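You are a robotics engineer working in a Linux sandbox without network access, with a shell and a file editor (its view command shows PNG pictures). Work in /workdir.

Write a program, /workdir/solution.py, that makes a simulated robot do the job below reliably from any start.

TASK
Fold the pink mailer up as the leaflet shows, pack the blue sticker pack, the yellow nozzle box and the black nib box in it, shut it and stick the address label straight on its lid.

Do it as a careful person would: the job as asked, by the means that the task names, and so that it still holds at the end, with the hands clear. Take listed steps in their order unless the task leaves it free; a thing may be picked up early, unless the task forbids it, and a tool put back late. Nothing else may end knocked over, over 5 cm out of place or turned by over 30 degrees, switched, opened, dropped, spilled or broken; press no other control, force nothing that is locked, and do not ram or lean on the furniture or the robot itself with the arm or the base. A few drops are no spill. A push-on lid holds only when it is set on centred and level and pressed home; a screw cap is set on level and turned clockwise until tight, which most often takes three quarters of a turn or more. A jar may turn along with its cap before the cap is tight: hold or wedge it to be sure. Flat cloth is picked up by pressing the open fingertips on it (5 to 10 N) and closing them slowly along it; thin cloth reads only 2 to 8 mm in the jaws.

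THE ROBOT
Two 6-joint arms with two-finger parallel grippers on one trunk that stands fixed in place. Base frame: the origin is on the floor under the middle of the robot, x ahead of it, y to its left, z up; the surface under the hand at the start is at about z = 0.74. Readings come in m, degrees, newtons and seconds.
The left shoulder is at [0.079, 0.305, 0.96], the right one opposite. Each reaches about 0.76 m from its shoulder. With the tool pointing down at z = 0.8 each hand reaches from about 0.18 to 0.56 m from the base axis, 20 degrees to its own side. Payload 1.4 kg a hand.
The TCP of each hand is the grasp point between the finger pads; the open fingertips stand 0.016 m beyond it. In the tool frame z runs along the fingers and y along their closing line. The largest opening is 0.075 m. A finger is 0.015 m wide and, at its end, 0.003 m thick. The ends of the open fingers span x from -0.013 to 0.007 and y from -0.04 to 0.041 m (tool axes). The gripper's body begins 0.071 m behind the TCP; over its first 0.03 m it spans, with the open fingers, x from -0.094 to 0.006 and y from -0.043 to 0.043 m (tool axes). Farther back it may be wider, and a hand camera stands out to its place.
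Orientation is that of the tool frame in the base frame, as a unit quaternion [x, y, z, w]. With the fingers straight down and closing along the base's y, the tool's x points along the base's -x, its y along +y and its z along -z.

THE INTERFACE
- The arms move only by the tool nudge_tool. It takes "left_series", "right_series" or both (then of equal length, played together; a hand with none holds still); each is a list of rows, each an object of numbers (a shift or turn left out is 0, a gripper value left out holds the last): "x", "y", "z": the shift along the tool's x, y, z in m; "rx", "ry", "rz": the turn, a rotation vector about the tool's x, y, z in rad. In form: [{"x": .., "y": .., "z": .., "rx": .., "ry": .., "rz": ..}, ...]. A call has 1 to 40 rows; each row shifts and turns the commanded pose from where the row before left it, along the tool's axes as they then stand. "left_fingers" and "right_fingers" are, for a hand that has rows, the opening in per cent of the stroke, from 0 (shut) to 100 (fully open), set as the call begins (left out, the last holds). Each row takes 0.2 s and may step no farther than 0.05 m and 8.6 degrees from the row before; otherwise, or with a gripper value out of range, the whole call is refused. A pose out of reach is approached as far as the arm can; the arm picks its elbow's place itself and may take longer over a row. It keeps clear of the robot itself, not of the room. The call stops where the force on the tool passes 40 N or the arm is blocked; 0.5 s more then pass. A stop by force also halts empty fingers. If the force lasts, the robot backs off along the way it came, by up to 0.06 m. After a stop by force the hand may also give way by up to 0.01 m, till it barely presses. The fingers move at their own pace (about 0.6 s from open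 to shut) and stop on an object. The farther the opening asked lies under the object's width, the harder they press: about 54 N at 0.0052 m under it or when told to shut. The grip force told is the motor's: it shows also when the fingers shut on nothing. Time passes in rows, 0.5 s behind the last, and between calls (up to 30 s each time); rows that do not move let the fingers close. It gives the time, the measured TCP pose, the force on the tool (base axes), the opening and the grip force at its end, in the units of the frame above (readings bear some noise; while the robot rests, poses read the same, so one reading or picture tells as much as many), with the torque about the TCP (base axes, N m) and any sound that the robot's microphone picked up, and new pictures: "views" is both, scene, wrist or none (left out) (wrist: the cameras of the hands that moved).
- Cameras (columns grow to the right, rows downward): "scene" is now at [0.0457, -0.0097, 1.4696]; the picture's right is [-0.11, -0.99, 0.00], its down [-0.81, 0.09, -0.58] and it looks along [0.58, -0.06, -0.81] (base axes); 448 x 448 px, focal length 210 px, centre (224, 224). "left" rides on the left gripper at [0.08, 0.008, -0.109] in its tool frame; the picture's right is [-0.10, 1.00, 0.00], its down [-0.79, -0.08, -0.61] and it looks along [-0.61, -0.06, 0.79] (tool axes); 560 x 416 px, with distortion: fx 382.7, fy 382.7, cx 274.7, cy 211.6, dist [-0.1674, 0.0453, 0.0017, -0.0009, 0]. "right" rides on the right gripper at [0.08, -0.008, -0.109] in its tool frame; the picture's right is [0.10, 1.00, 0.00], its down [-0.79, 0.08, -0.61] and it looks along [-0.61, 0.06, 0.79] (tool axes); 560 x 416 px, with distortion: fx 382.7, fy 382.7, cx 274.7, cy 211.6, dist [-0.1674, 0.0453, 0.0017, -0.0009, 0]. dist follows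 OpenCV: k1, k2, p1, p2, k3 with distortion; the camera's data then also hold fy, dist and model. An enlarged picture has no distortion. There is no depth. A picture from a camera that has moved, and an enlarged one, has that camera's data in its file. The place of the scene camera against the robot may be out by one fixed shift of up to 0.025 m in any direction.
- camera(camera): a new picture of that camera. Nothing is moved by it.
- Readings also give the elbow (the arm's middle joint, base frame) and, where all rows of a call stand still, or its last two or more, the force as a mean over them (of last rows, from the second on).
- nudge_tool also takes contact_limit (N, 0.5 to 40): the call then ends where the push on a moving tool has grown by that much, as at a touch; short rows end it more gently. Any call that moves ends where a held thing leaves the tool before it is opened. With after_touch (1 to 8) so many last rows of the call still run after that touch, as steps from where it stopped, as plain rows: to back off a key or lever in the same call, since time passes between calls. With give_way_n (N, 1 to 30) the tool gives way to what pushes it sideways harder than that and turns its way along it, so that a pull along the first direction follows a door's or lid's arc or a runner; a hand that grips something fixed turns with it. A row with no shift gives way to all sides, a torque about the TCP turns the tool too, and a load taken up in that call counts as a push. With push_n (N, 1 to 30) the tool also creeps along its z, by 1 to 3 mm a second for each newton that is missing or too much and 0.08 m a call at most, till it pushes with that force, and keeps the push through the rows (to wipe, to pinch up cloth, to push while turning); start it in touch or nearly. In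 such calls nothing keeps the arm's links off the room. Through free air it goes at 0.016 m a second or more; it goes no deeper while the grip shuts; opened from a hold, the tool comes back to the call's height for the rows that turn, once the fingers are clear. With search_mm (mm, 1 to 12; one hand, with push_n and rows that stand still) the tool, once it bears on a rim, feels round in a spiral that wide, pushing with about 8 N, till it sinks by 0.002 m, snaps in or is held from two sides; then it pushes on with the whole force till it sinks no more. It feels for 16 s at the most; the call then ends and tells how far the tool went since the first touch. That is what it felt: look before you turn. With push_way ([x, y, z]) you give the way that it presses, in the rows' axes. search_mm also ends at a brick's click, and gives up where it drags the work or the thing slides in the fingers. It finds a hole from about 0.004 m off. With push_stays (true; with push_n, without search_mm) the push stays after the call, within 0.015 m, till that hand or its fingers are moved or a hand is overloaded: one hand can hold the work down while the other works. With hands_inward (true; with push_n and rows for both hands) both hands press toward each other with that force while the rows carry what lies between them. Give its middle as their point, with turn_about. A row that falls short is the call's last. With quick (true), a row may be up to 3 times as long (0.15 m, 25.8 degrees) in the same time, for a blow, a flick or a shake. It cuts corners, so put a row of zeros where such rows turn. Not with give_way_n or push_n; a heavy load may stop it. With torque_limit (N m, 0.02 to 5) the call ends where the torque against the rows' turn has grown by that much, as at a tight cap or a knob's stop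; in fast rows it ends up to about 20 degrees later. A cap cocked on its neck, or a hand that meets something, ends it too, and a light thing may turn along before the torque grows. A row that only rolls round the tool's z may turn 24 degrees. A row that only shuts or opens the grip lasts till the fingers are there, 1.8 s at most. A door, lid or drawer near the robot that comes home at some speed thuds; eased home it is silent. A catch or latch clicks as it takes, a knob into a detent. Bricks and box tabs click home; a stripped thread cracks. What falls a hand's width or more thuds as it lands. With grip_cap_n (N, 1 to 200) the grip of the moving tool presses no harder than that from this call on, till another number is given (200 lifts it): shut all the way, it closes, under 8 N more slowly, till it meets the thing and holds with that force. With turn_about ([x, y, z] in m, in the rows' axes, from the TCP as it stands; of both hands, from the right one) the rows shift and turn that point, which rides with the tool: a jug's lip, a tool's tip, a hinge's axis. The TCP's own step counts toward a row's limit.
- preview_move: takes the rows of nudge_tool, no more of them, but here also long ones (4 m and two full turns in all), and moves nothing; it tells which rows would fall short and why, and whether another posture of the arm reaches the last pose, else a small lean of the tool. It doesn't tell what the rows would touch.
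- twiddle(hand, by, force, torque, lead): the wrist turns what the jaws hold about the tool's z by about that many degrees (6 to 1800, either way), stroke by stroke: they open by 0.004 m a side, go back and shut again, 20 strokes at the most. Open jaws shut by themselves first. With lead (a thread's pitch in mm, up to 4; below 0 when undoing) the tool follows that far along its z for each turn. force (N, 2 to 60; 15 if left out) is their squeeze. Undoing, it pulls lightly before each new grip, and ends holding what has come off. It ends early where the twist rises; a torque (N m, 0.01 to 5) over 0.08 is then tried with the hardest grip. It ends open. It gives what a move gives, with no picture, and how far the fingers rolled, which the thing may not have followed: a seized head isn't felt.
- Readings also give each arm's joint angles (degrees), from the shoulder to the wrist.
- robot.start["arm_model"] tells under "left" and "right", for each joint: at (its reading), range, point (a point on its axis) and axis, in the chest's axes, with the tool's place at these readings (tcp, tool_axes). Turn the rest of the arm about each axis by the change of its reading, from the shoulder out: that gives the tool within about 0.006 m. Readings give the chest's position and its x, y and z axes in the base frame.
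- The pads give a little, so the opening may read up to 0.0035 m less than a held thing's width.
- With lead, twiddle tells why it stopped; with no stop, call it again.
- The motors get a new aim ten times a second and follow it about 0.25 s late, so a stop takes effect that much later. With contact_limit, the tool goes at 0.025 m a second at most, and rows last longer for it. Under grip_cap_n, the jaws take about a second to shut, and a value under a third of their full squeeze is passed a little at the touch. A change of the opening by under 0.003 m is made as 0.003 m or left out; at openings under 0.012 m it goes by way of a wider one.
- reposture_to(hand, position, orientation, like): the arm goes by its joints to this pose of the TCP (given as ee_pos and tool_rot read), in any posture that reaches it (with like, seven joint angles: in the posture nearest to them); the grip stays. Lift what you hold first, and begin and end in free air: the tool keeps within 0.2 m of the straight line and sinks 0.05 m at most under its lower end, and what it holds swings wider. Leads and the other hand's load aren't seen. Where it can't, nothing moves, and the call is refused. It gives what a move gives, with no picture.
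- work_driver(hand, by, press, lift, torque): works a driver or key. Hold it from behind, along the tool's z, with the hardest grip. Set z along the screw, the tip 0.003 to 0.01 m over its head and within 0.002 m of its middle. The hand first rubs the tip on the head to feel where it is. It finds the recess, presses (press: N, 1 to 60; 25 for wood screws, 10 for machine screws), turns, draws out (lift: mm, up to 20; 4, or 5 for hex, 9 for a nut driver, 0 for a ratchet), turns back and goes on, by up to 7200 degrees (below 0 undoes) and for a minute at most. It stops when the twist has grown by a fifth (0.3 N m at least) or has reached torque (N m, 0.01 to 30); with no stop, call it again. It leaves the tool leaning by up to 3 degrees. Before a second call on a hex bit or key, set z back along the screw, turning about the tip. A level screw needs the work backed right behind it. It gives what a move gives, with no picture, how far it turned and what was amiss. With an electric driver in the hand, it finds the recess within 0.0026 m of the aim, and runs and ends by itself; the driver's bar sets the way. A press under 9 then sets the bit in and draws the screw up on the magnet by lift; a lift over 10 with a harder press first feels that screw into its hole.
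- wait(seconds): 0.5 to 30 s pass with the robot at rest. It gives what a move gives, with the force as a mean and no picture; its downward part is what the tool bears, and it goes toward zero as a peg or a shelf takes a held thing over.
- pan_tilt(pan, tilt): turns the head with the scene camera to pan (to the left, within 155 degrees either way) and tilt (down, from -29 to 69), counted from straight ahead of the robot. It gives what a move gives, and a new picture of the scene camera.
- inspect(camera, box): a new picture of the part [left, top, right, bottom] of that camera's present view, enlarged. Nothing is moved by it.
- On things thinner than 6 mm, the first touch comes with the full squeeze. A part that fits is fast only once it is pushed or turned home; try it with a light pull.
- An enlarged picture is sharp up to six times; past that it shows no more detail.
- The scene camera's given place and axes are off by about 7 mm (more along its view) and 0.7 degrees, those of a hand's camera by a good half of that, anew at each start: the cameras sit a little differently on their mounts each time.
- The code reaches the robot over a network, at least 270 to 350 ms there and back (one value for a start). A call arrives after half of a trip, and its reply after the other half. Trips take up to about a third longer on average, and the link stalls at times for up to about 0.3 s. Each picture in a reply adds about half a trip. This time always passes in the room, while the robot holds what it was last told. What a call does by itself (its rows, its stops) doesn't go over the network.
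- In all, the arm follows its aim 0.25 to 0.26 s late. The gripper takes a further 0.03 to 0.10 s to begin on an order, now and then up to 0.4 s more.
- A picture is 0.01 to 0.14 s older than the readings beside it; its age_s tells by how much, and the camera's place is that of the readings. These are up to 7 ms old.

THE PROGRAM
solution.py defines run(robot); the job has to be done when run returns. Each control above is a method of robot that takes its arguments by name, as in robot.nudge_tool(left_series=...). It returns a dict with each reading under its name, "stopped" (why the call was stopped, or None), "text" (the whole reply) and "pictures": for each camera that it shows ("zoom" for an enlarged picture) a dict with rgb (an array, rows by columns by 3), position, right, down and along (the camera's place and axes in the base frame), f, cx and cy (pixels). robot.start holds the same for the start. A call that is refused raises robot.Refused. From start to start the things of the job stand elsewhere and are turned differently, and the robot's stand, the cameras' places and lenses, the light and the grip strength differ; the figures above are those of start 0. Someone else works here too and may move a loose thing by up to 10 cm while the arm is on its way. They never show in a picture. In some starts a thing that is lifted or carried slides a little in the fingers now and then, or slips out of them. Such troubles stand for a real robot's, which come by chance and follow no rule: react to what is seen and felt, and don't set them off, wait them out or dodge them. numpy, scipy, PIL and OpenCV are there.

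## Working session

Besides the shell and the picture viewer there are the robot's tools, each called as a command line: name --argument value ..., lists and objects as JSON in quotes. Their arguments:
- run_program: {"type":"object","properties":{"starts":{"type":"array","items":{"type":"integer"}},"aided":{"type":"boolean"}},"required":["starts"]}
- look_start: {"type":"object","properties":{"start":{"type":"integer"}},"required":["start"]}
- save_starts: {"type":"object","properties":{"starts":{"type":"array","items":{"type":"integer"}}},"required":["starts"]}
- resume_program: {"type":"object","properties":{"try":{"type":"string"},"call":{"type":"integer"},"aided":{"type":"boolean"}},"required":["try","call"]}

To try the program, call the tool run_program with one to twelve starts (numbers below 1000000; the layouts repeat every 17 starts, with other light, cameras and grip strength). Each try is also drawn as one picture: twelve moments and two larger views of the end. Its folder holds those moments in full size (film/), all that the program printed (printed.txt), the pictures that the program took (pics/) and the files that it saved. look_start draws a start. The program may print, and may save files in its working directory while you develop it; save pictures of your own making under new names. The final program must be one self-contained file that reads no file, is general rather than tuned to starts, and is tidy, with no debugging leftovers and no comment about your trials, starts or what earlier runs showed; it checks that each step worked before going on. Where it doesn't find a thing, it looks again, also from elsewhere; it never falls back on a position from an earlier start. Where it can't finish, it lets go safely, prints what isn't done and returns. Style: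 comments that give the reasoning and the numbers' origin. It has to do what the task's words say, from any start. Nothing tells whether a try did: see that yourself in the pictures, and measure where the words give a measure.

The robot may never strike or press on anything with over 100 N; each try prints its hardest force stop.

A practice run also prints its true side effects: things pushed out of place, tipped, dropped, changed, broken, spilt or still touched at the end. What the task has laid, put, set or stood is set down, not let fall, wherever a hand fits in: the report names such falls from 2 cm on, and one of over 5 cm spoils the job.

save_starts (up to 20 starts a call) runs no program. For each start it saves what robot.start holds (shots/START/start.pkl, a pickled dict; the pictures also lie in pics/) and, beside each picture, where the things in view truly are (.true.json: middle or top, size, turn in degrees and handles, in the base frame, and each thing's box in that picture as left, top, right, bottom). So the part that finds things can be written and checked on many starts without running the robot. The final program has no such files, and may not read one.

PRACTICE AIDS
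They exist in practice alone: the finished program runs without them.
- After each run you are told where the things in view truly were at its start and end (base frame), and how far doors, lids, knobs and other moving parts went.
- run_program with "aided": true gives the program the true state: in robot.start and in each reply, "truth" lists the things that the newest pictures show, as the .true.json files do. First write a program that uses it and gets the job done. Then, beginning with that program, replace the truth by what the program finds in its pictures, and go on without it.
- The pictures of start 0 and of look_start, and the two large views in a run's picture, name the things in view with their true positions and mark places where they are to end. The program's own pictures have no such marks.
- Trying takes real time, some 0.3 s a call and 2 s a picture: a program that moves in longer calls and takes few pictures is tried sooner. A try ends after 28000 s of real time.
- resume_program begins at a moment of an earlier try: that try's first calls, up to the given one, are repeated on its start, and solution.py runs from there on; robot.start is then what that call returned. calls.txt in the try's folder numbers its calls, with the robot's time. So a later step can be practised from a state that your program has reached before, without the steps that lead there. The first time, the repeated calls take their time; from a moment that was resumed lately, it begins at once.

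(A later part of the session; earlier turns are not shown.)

View /workdir/pics/m1.png

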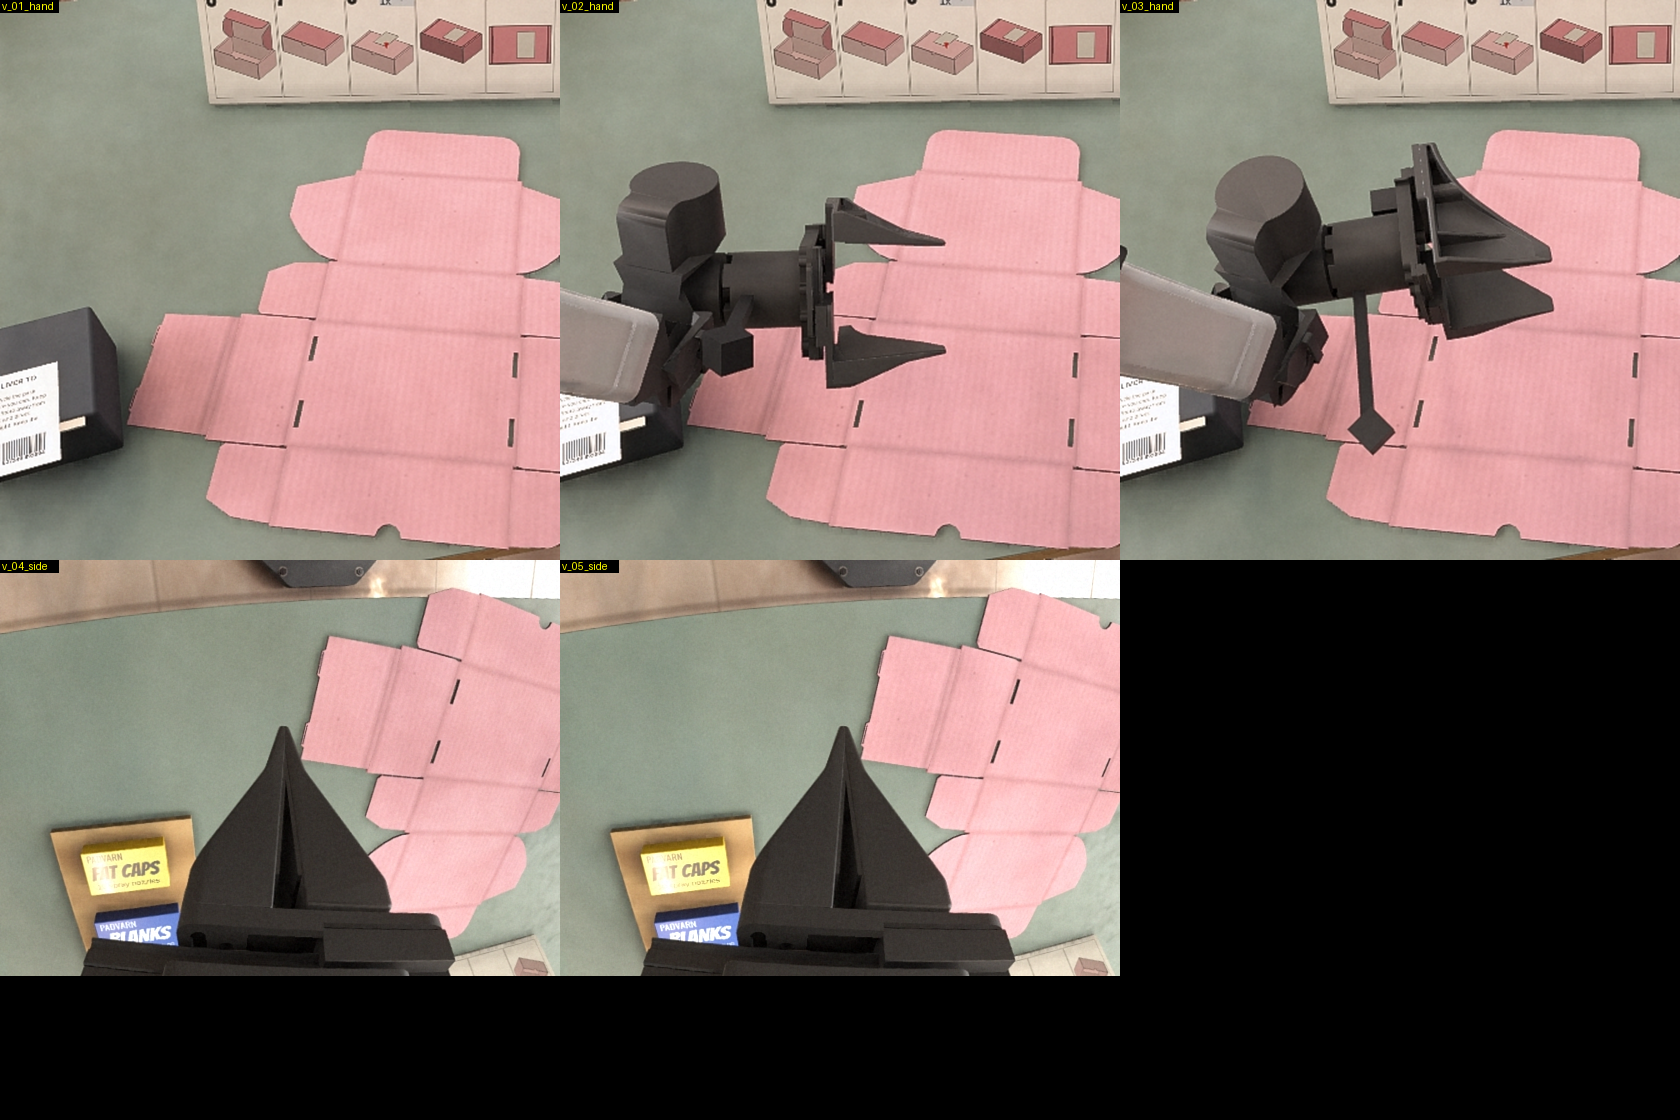

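```bash
cd /workdir && ls && cat dev/kin.py && cat dev/lib2.py && cat dev/prim.py
```

```text
__pycache__
dev
geo.py
last.sh
mk.sh
mont.py
pics
res.py
runs
shots
solution.py
start0
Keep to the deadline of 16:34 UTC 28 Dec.
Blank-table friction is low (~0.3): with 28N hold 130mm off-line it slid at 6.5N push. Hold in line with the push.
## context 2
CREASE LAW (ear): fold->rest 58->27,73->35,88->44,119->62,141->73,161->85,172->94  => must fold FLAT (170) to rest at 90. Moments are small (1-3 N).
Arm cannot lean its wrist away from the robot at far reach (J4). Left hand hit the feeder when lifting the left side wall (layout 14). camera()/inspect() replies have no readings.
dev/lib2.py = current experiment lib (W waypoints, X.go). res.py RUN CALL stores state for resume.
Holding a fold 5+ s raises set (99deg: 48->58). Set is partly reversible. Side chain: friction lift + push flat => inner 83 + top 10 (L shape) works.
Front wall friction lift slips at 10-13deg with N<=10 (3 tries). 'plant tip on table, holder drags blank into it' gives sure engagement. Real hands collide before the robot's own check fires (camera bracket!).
import numpy as np
from scipy.spatial.transform import Rotation as Rot
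def _rod(a,t):
    K=np.array([[0,-a[2],a[1]],[a[2],0,-a[0]],[-a[1],a[0],0]]); return np.eye(3)+np.sin(t)*K+(1-np.cos(t))*K@K
class Arm:
    def __init__(s,start,h):
        m=start['arm_model'][h]; J=[0,1,3,4,5,6]; c=np.array([0,0,0.96])
        s.at=np.radians(m['at'])[J]; s.rng=np.radians(m['range'])[J]
        s.pt=np.array(m['point'])[J]+c; s.ax=np.array(m['axis'])[J]; s.ax/=np.linalg.norm(s.ax,axis=1)[:,None]
        s.tcp=np.array(m['tcp'])+c; s.R=Rot.from_matrix(np.array(m['tool_axes']).T).as_matrix()
    def fk(s,q,full=False):
        R=np.eye(3); t=np.zeros(3); P=[];A=[]
        for i in range(6):
            p=R@s.pt[i]+t; a=R@s.ax[i]; P.append(p);A.append(a)
            M=_rod(a,q[i]-s.at[i]); R=M@R; t=M@(t-p)+p
        out=(R@s.tcp+t,R@s.R)
        return out+(np.array(P),np.array(A)) if full else out
    def ik(s,p,R,q0=None,it=60):
        q=np.array(s.at if q0 is None else q0,float)
        for _ in range(it):
            x,Q,P,A=s.fk(q,True)
            e=np.r_[p-x,0.2*Rot.from_matrix(R@Q.T).as_rotvec()]
            if np.linalg.norm(e)<1e-5: break
            J=np.r_[np.cross(A,x-P).T,0.2*A.T]
            d=J.T@np.linalg.solve(J@J.T+1e-4*np.eye(6),e); d*=min(1,0.4/np.abs(d).max())
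            q=np.clip(q+d,s.rng[:,0],s.rng[:,1])
        return q,np.linalg.norm(e)
    def margin(s,q): return np.degrees(np.minimum(q-s.rng[:,0],s.rng[:,1]-q).min())
def frame(z,y):
    z=np.array(z,float);z/=np.linalg.norm(z);y=np.array(y,float);y=y-z*(y@z);y/=np.linalg.norm(y)
    return np.c_[np.cross(y,z),y,z]
import numpy as np, os, pickle
from PIL import Image
from scipy.spatial.transform import Rotation as Rot
np.set_printoptions(precision=1, suppress=True, linewidth=200)
START=int(os.getcwd().split('start')[-1].split('_')[0]) if 'start' in os.getcwd() else 0
_log=open('log.txt','w')
def print(*a,**k): _log.write(' '.join(str(x) for x in a)+'\n'); _log.flush()
KQ=np.array([270,430,270,18,18,11.])
U,V,Z=np.eye(3); O=np.zeros(3)
DOWN = np.array([[-1.,0,0],[0,1,0],[0,0,-1]])
def A3(*a): return np.array(a,float)
def rv(ax,d):
    ax=np.array(ax,float); return Rot.from_rotvec(ax/np.linalg.norm(ax)*np.radians(d)).as_matrix()
def rz(d): return rv(Z,d)
def sin(d): return np.sin(np.radians(d))
def cos(d): return np.cos(np.radians(d))
def tool(cam,*leans):
    """fingers down, camera toward cam; each lean (dir, deg) moves the wrist toward dir"""
    cam=np.array(cam,float); R=np.c_[cam,np.cross(-Z,cam),-Z]
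    for d,a in leans: R=rv(np.cross(Z,d),a)@R
    return R
def thing(r,n):
    for t in r.get('truth',[]):
        if t['name']==n: return t
SH={'left ':'L','right ':'R','front ':'f','back ':'b','outer wall':'out','inner wall':'in','wall top':'top','lid wing':'wing'}
def angles(r):
    o={}
    for t in r.get('truth',[]):
        if 'now' in t:
            k=t['name'][12:]
            for a,c in SH.items(): k=k.replace(a,c)
            o[k]=t['now']
    return o
class W:
    """waypoint: point x (mm, box frame) of the tool point o (mm, tool frame), orientation R, force F"""
    def __init__(s,x,R,F=O,o=(0,0,16)): s.x=np.array(x,float); s.R=R; s.F=np.array(F,float); s.o=np.array(o,float)
    def but(s,**k):
        d=dict(x=s.x,R=s.R,F=s.F,o=s.o); d.update(k); return W(**d)
def fin(R,d,gap):
    """tool point: inner tip edge of the finger on the side d"""
    return A3(0,np.sign(R[:,1]@d)*gap/2,16)
class X:
    def __init__(s,robot):
        s.r=robot; s.last=robot.start; s.A={h:Arm(robot.start,h) for h in ('left','right')}
        s.cmd={h:s.pose(h) for h in s.A}; s.w={}; s.n=0; s.calls=0; s.rec=[]; s.ang={}
        s.scene=None
        if 'scene' in robot.start.get('pictures',{}): s.scene=robot.start['pictures']['scene']
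        if os.path.exists('/workdir/state/%d.pkl'%START) and robot.start['t']>1:
            S=pickle.load(open('/workdir/state/%d.pkl'%START,'rb')); s.cmd=S['cmd']; s.scene=S['scene']; s.calls=S['calls']
        s.locate()
    def pose(s,h): return np.array(s.last[h+'_ee_pos']), Rot.from_quat(s.last[h+'_tool_rot']).as_matrix()
    def locate(s):
        m=thing(s.last,'pink mailer')
        if m: s.c=np.array(m['centre']); s.c[2]=0.74; s.M=rz(m['yaw'])
    def q(s,h): return np.radians(s.last[h+'_joint angles'])[[0,1,3,4,5,6]]
    def P(s,h,w):
        R=s.M@w.R; x=s.c+s.M@w.x/1000; p=x-R@w.o/1000
        if not w.F.any(): return p,R
        q,e=s.A[h].ik(p,R,s.q(h)); _,_,Pt,Ax=s.A[h].fk(q,True)
        if e>1e-3: print('  IK fail',h,round(e,4),np.degrees(q).round())
        p0,R0=s.A[h].fk(q); p1,R1=s.A[h].fk(q+np.cross(Ax,x-Pt)@(s.M@w.F)/KQ)
        return p+p1-p0,R1@R0.T@R
    def tip(s,h,o=None):
        if o is None: o=s.w[h].o if h in s.w else A3(0,0,16)
        p,R=s.pose(h); return s.M.T@(p+R@o/1000-s.c)*1000
    def here(s,h,o=None):
        if o is None: o=s.w[h].o if h in s.w else A3(0,0,16)
        return W(s.tip(h,o),s.M.T@s.pose(h)[1],O,o)
    def state(s):
        a=angles(s.last); s.ang.update(a); t=thing(s.last,'pink mailer'); o=' '.join(f'{k}={v:.0f}' for k,v in sorted(a.items()) if abs(v)>0.9)
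        if t:
            d=s.M.T@(np.array(t['centre'])-s.c)*1000; y=(t['yaw']-np.degrees(np.arctan2(s.M[1,0],s.M[0,0]))+180)%360-180
            o+=f" | {d[0]:.0f},{d[1]:.0f},{d[2]-1.5:.0f} y{y:.0f} t{t['tilt']}"
        return o
    def st(s,tag,*hs):
        print(f"[{s.calls}] {tag}",*[f"{h[0]}{np.round(s.tip(h)).astype(int)}F{np.round(s.M.T@s.last[h+'_force']).astype(int)}g{s.last[h+'_finger_gap']*1000:.0f}" for h in hs],s.state())
    def took(s,r):
        s.last={**s.last,**r}; s.calls+=1
        s.rec.append(dict(cmd=dict(s.cmd),calls=s.calls,r={k:v for k,v in r.items() if k!='pictures'}))
        pickle.dump((s.rec,{k:v for k,v in s.scene.items() if k!='rgb'}),open('rec.pkl','wb'))
        return s.last
    def go(s,left=None,right=None,step=30,turn=8,hold=0,gap={},**kw):
        ways={h:(w if isinstance(w,list) else [w]) for h,w in (('left',left),('right',right)) if w is not None}
        m=max(len(w) for w in ways.values()); poses={h:[] for h in ways}; cur=dict(s.cmd)
        for i in range(m):
            tg={h:s.P(h,w[min(i,len(w)-1)]) for h,w in ways.items()}
            n=max(1,*[int(np.ceil(max(np.linalg.norm(tg[h][0]-cur[h][0])*1000/step,np.degrees(Rot.from_matrix(cur[h][1].T@tg[h][1]).magnitude())/turn))) for h in ways])
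            for h in ways:
                p,R=cur[h]; w=Rot.from_matrix(R.T@tg[h][1]).as_rotvec()
                poses[h]+=[(p+(tg[h][0]-p)*k/n,R@Rot.from_rotvec(w*k/n).as_matrix()) for k in range(1,n+1)]
            cur.update(tg)
        for h in ways: poses[h]+=[poses[h][-1]]*hold; s.w[h]=ways[h][-1]
        n=len(poses[h])
        for a in range(0,n,40):
            args=dict(kw)
            if a+40<n: args.pop('views',None)
            for h in ways:
                p,R=s.cmd[h]; rows=[]
                for q,Q in poses[h][a:a+40]:
                    rows.append(dict(zip(('x','y','z','rx','ry','rz'),map(float,np.r_[R.T@(q-p),Rot.from_matrix(R.T@Q).as_rotvec()])))); p,R=q,Q
                args[h+'_series']=rows; s.cmd[h]=(p,R)
                if h in gap: args[h+'_fingers']=float(gap[h]/0.75)
            s.last=s.r.nudge_tool(**args)
            for l in s.last['text'].split('\n'):
                if not l.startswith(('left_','right_','chest','head','t:','left joints','right joints')) and 'stops so far' not in l and l.strip(): print('  !!',l[:260])
                for h in ways:
                    if l.startswith(h+' hand out of reach'): s.cmd[h]=s.pose(h)
            if s.last['stopped']:
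                for h in ways: s.cmd[h]=s.pose(h)
            s.took(s.last)
            if s.last['stopped']: break
        return s.last
    def mv(s,h,w,gap=None,**k): return s.go(**{h:w},gap={} if gap is None else {h:gap},**k)
    def save(s,n,rgb): s.n+=1; Image.fromarray(rgb).save('v_%02d_%s.png'%(s.n,n))
    def Wp(s,n,h):
        s.took(s.r.camera(camera=h)); s.save(n,s.last['pictures'][h]['rgb'])
    def S(s,n,x=(0,0,30),half=0.2):
        sc=s.scene; d=s.c+s.M@np.array(x)/1000-sc['position']; z=d@sc['along']
        c=np.array([sc['cx']+sc['f']*(d@sc['right'])/z,sc['cy']+sc['f']*(d@sc['down'])/z]); w=half*sc['f']/z
        r=s.took(s.r.inspect(camera='scene',box=[int(max(0,c[0]-w)),int(max(0,c[1]-w)),int(min(448,c[0]+w)),int(min(448,c[1]+w))]))
        s.save(n,r['pictures']['zoom']['rgb']); print(f'[{s.calls}] S',n,s.state())
    def press(s,h,x,R,N=25,o=(0,0,16),z=3):
        s.mv(h,W((x[0],x[1],25),R,o=o)); s.mv(h,W((x[0],x[1],z+3),R,o=o),step=8,hold=1); s.mv(h,W((x[0],x[1],z),R,(0,0,-N),o),step=3,hold=1)
def flift(b,h,hh,E,d,L,R,N,top,gap=75):
    """friction lift of edge E, inward d"""
    E=A3(*E,0); o=fin(R,-d,gap)
    b.mv(h,W(E-10*d+20*Z,R,o=o),gap=gap); b.mv(h,W(E-10*d+1*Z,R,-6*Z,o),step=5,hold=1); b.st('touch',h,hh); z0=b.tip(h)[2]
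    b.mv(h,[W(E-8*d+(z0+.2)*Z,R,1*d,o),W(E+6*d+(z0+.2)*Z,R,3*d-1*Z,o),W(E+6*d+z0*Z,R,6*d-2*Z,o)],step=3,hold=1); b.st('edge',h); e=b.tip(h); e[2]=z0
    def arc(t,n=N): return W(e+L*(1-cos(t))*d+L*sin(t)*Z,R,(n*cos(t)+min(t/10,2)*sin(t))*d+(-n*sin(t)+min(t/10,2)*cos(t)-1)*Z,o)
    b.mv(h,arc(0),step=5,hold=1); b.st('pre',h,hh)
    for t in range(0,top,25):
        b.mv(h,[arc(t+k) for k in (3,6,10,15,20,25)]); b.st(t+25,h,hh)
    return e,o
def through(b,h,Hg,d,L,R,o,r,end=178,N=8,a0=30):
    """push a raised flap (hinge point Hg) over until flat"""
    Hg=A3(*Hg,3)
    b.mv(h,[W(Hg-(L+12)*d+(L+8)*Z,R,o=o),W(Hg-(L+8)*d+14*Z,R,o=o)],step=15); b.st('rel',h)
    ws=[W(Hg-r*cos(a)*d+r*sin(a)*Z,R,o=o) for a in range(20,end-10,10)]
    ws.append(W(Hg+r*d+4*Z,R,-N*Z,o))
    b.mv(h,ws,step=10,hold=2); b.st('flat',h)
    b.mv(h,[W(Hg-r*cos(a)*d+r*sin(a)*Z,R,o=o) for a in range(160,50,-20)]+[W(Hg-50*d+r*Z,R,o=o),W(Hg-50*d+100*Z,R,o=o)],step=20); b.st('rel',h)
```

View /workdir/start0/pics/000_scene.png

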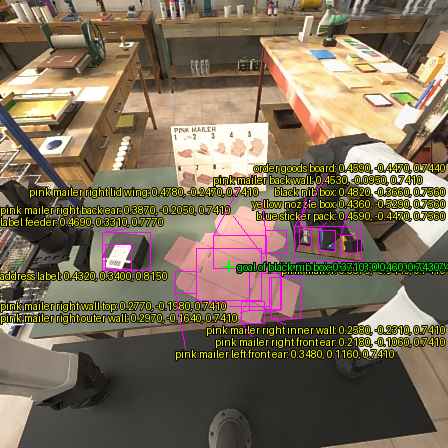

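```bash
cd /workdir && ls pics runs | head -120 && ls shots/0 shots/0/pics && cat shots/0/pics/*scene.true.json | head -80; cat dev/e7.py; cat dev/e8.py
```

```text
pics:
a.png
b.png
blank_rect.png
leaf.png
m1.png
m2.png

runs:
002_start5
003_start5
004_start5
005_start5
006_start5
007_start5
008_start5
009_start5
010_start5
011_start5
012_start5
013_start5
014_start22
014_start39
014_start5
015_start14
015_start31
015_start48
015_start65
015_start82
016_start11
016_start28
016_start45
016_start62
016_start79
017_start11
017_start28
017_start45
018_start24
018_start41
018_start58
018_start7
019_start24
019_start41
019_start7
shots/0:
pics
start.pkl

shots/0/pics:
000_left.json
000_left.png
000_left.true.json
000_right.json
000_right.png
000_right.true.json
000_scene.json
000_scene.png
000_scene.true.json
{"time_s": 0.0, "things": [{"name": "pink mailer", "centre": [0.367, -0.044, 0.741], "size": [0.206, 0.128, 0.003], "yaw": -120.0, "tilt": 0, "foot_top_z": [0.74, 0.743], "box": [196, 248, 261, 300]}, {"name": "blue sticker pack", "centre": [0.459, -0.447, 0.756], "size": [0.085, 0.052, 0.016], "yaw": 165.0, "tilt": 0, "foot_top_z": [0.748, 0.764], "box": [318, 230, 335, 251]}, {"name": "pink mailer inside", "top": [0.371, -0.046, 0.743], "size": [0.162, 0.101], "yaw": -120.0}, {"name": "yellow nozzle box", "centre": [0.436, -0.529, 0.756], "size": [0.075, 0.048, 0.016], "yaw": 165.0, "tilt": 0, "foot_top_z": [0.748, 0.764], "box": [340, 235, 357, 253]}, {"name": "black nib box", "centre": [0.482, -0.366, 0.756], "size": [0.07, 0.04, 0.016], "yaw": 165.0, "tilt": 0, "foot_top_z": [0.748, 0.764], "box": [299, 229, 311, 246]}, {"name": "address label", "centre": [0.432, 0.34, 0.815], "size": [0.06, 0.09, 0.0], "yaw": -102.0, "tilt": 0, "foot_top_z": [0.814, 0.816], "box":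 [105, 244, 131, 269]}, {"name": "label feeder", "centre": [0.469, 0.331, 0.777], "size": [0.12, 0.118, 0.075], "yaw": -102.0, "tilt": 0, "foot_top_z": [0.74, 0.815], "box": [102, 232, 150, 270]}, {"name": "pink mailer right inner wall", "centre": [0.258, -0.231, 0.741], "handles": [[0.244, -0.254, 0.741]], "moves": "turns", "axis": [-0.86, 0.51, 0.0], "pivot": [0.276, -0.2, 0.741], "now": 0.0, "shut_open": [90.0, 0.0], "box": [271, 277, 300, 318]}, {"name": "pink mailer right wall top", "centre": [0.277, -0.198, 0.741], "moves": "turns", "axis": [-0.86, 0.51, 0.0], "pivot": [0.279, -0.195, 0.741], "now": 0.0, "shut_open": [90.0, 0.0], "box": [269, 277, 281, 309]}, {"name": "pink mailer right outer wall", "centre": [0.297, -0.164, 0.741], "moves": "turns", "axis": [-0.86, 0.51, 0.0], "pivot": [0.315, -0.133, 0.741], "now": 0.0, "shut_open": [90.0, 0.0], "box": [249, 268, 280, 310]}, {"name": "pink mailer right back ear", "centre": [0.387, -0.205, 0.741], "handles": [[0.372, -0.223, 0.741]], "moves": "turns", "axis": [-0.86, 0.51, 0.0], "pivot": [0.403, -0.181, 0.741], "now": 0.0, "shut_open": [90.0, 0.0], "box": [261, 253, 280, 273]}, {"name": "pink mailer right front ear", "centre": [0.218, -0.106, 0.741], "handles": [[0.209, -0.128, 0.741]], "moves": "turns", "axis": [-0.86, 0.51, 0.0], "pivot": [0.23, -0.08, 0.741], "now": -0.0, "shut_open": [90.0, 0.0], "box": [241, 301, 264, 323]}, {"name": "pink mailer right lid wing", "centre": [0.478, -0.247, 0.741], "handles": [[0.475, -0.277, 0.741]], "moves": "turns", "axis": [-0.86, 0.51, 0.0], "pivot": [0.49, -0.223, 0.741], "now": 0.0, "shut_open": [90.0, 0.0], "box": [265, 230, 286, 253]}, {"name": "pink mailer back wall", "centre": [0.453, -0.095, 0.741], "moves": "turns", "axis": [-0.51, -0.86, 0.0], "pivot": [0.423, -0.077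, 0.741], "now": -0.0, "shut_open": [90.0, 0.0], "box": [213, 235, 266, 268]}, {"name": "pink mailer left front ear", "centre": [0.348, 0.116, 0.741], "handles": [[0.363, 0.134, 0.741]], "moves": "turns", "axis": [0.86, -0.51, 0.0], "pivot": [0.332, 0.093, 0.741], "now": -0.0, "shut_open": [90.0, 0.0], "box": [175, 271, 196, 293]}, {"name": "order goods board", "centre": [0.459, -0.447, 0.744], "size": [0.13, 0.25, 0.008], "yaw": 165.0, "tilt": 0, "foot_top_z": [0.74, 0.748], "box": [294, 226, 361, 261]}]}def run(robot):
    b=X(robot); k=(START//17)%5; h='left'; hh='right'
    b.go(left=W((-200,-50,200),tool(-V)),right=W((250,-50,200),tool(-V)),gap={'left':75,'right':0})
    if k==0:   # front wall, direct
        b.press(hh,(10,45),tool(-V,(U,25)),24); b.st('hold',hh)
        R=tool(-U,(-V,12)); b.mv(h,W((-60,-130,120),R)); b.Wp('cal',h)
        e,o=flift(b,h,hh,(-40,-135),V,71,R,9,75)
        b.S('up',(0,-60,30))
        b.mv(h,W((-40,-150,80),R,o=o),step=15)
        b.mv(hh,b.w[hh].but(x=(10,45,25),F=O)); b.press(hh,(75,40),tool(-V,(U,25)),24)
        through(b,h,(-40,-64),V,71,R,o,45)
        b.S('end',(0,-60,30))
    elif k==1: # creep
        b.press(hh,(50,-95),tool(-V,(U,20)),20); b.st('hold',hh)
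        R=tool(-V,(-U,12)); e,o=flift(b,h,hh,(-159.5,-95),U,60,R,9,50)
        b.mv(h,W((-175,-95,75),R,o=o),step=10,hold=2); b.st('rel',h); b.mv(h,W((-165,-95,15),R,o=o))
        for wait in (0,0,0,5,25,0):
            b.mv(h,[W((-125,-95,30),R,o=o),W((-95,-95,35),R,2*U,o)],step=12); b.st('push',h)
            if wait: b.took(robot.wait(seconds=wait))
            b.mv(h,W((-150,-95,30),R,o=o),step=20); b.st(f'rel {wait}',h)
        b.took(robot.wait(seconds=20)); b.st('later',h)
        b.mv(h,[W((-150,-95,90),R,o=o),W((-140,-95,90),tool(-V))],gap=0); b.mv(h,W((-130,-95,3),tool(-V),-5*Z),step=10,hold=2); b.st('back flat',h)
        b.mv(h,W((-130,-95,90),tool(-V)),hold=2); b.st('rel',h)
        R=tool(-V,(-U,12)); b.mv(h,W((-172,-95,90),R,o=o),gap=75)
        through(b,h,(-100,-95),U,60,R,o,40,N=20)
    elif k==2: # side wall
        h,hh=hh,h
        b.go(left=W((-100,-0,200),tool(-V)),right=W((250,-0,200),tool(-V)),gap={'left':0,'right':75})
        b.press(hh,(0,0),tool(-V,(-U,20)),24); b.st('hold',hh)
        R=tool(-V,(U,12)); b.Wp('cal',h); e,o=flift(b,h,hh,(249.4,0),-U,72,R,9,75)
        b.S('up',(150,0,30))
        b.mv(h,W((262,0,90),R,o=o),step=15)
        b.mv(hh,b.w[hh].but(x=(0,0,25),F=O)); b.press(hh,(-50,0),tool(-V,(-U,25)),24)
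        through(b,h,(178,0),-U,72,R,o,50)
        b.S('end',(150,0,30))
    elif k==3: # pinch and rock
        E=A3(-40,-135,0)
        R=tool(-U,(-V,8)); o=fin(R,-V,75); b.mv(h,W((-60,-130,120),R)); b.Wp('cal',h)
        b.mv(h,W(E-9*V+25*Z,R,o=o)); b.mv(h,W(E-8*V+Z,R,-6*Z,o),step=5,hold=1); b.st('touch',h); z0=b.tip(h)[2]+0.3
        b.mv(h,[W(E-6*V+z0*Z,R,1*Z,o),W(E+10*V+z0*Z,R,3*V,o)],step=3,hold=1); b.st('edge',h); e=b.tip(h); e[2]=z0
        R=tool(-U,(-V,2.5)); b.mv(h,W(e+37.5*V+1.5*Z,R,-20*Z),step=3,hold=1); b.st('both',h); b.Wp('both',h)
        b.mv(h,b.w[h],gap=0,hold=8,grip_cap_n=9); b.st('squeeze',h)
        oi=fin(R,V,b.last[h+'_finger_gap']*1000); p=b.tip(h,oi); p[2]=z0+3
        for t in range(0,60,15):
            b.mv(h,[W(p,tool(-U,(V,t+j-2)),-22*Z,oi) for j in (3,6,9,12,15)]); b.st(t+15,h)
        b.S('up',(0,-60,30))
        b.mv(h,b.w[h].but(F=O),gap=75,hold=4); b.st('rel',h)
    else:      # back ear, then back wall by it
        h,hh='right','left'
        b.go(left=W((-50,50,200),tool(-V)),right=W((200,50,200),tool(-V)),gap={'left':0,'right':75})
        b.press(hh,(-50,80),tool(-V,(-U,20),(-V,10)),22); b.st('hold',hh)
        R=tool(-V,(U,12),(-V,5))
        e,o=flift(b,h,hh,(159.5,92),-U,60,R,9,75)
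        b.mv(h,W((175,92,75),R,o=o),step=15)
        b.mv(hh,b.w[hh].but(x=(-50,80,25),F=O)); b.press(hh,(-80,20),tool(-V,(-U,25)),24)
        through(b,h,(100,92),-U,60,R,o,40)
        R=tool(-V,(-V,5)); b.mv(h,W((98,100,90),R),gap=40); b.mv(h,W((98,100,38),R),step=15); b.mv(h,b.w[h],gap=0,hold=6,grip_cap_n=12); b.st('grip',h)
        for t0 in (0,30,60):
            ws=[]
            for t in range(t0+6,t0+31,6):
                ws.append(W((98,64+36*cos(t)-43*sin(t),2+36*sin(t)+43*cos(t)),tool(-V,(-V,5+t/3)),o=(0,0,9)))
            b.mv(h,ws,hold=1); b.st(t,h,hh)
        b.mv(h,b.w[h].but(F=-15*Z),hold=2); b.st('down',h,hh)
        b.S('up',(50,64,100),0.25); b.Wp('up',h)
        b.mv(hh,b.w[hh].but(x=(-100,0,100),F=O)); b.st('alone',h); b.S('up',(50,64,100),0.25)
def run(robot):
    b=X(robot); k=(START//17)%4; h='left'; hh='right'
    N,plant,tilt=[(17,10,10),(10,25,10),(15,20,22),(14,14,4)][k]
    def st(tag):
        print(f"[{b.calls}] {tag}",b.tip(h).round(1),(b.M.T@b.last[h+'_force']).round(0),b.tip(hh).round(0),b.state())
    b.go(left=W((-200,-50,200),tool(-V)),right=W((250,-50,200),tool(-V)),gap={'left':75,'right':0})
    b.press(hh,(-30,25),tool(-V,(U,35)),14); H=b.w[hh]
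    R=tool(-U,(-V,tilt)); b.mv(h,W((-60,-130,120),R)); d=V; E=A3(-40,-135,0); o=fin(R,-d,75); L=71
    b.mv(h,W(E-10*d+20*Z,R,o=o)); b.mv(h,W(E-10*d+1*Z,R,-plant*Z,o),step=5,hold=1); st('touch'); z0=b.tip(h)[2]
    b.mv(hh,H.but(x=H.x-20*d,F=H.F-7*d),step=5,hold=1); st('drag')
    e=b.tip(h); p=b.tip(hh); p[2]=2
    b.go(left=[W(e,R,f*N*d-plant*Z,o) for f in (.3,.6,1)],right=[H.but(x=p,F=-26*Z-(7+f*(N-9))*d) for f in (.3,.6,1)],hold=1); st('pre'); H=b.w[hh]
    e=b.tip(h)
    def arc(t,n=N): return W(e+L*(1-cos(t))*d+L*sin(t)*Z,R,(n*cos(t)+min(t/10,2)*sin(t))*d+(-n*sin(t)+min(t/10,2)*cos(t))*Z,o)
    for t in (0,3,8,12,16,22,30,40,50,60):
        b.go(left=arc(t),right=H.but(F=-26*Z-(N-2)*cos(t)*d),step=3,hold=1); st(t)
        if b.tip(h)[1]-arc(t).x[1]>20: break
```

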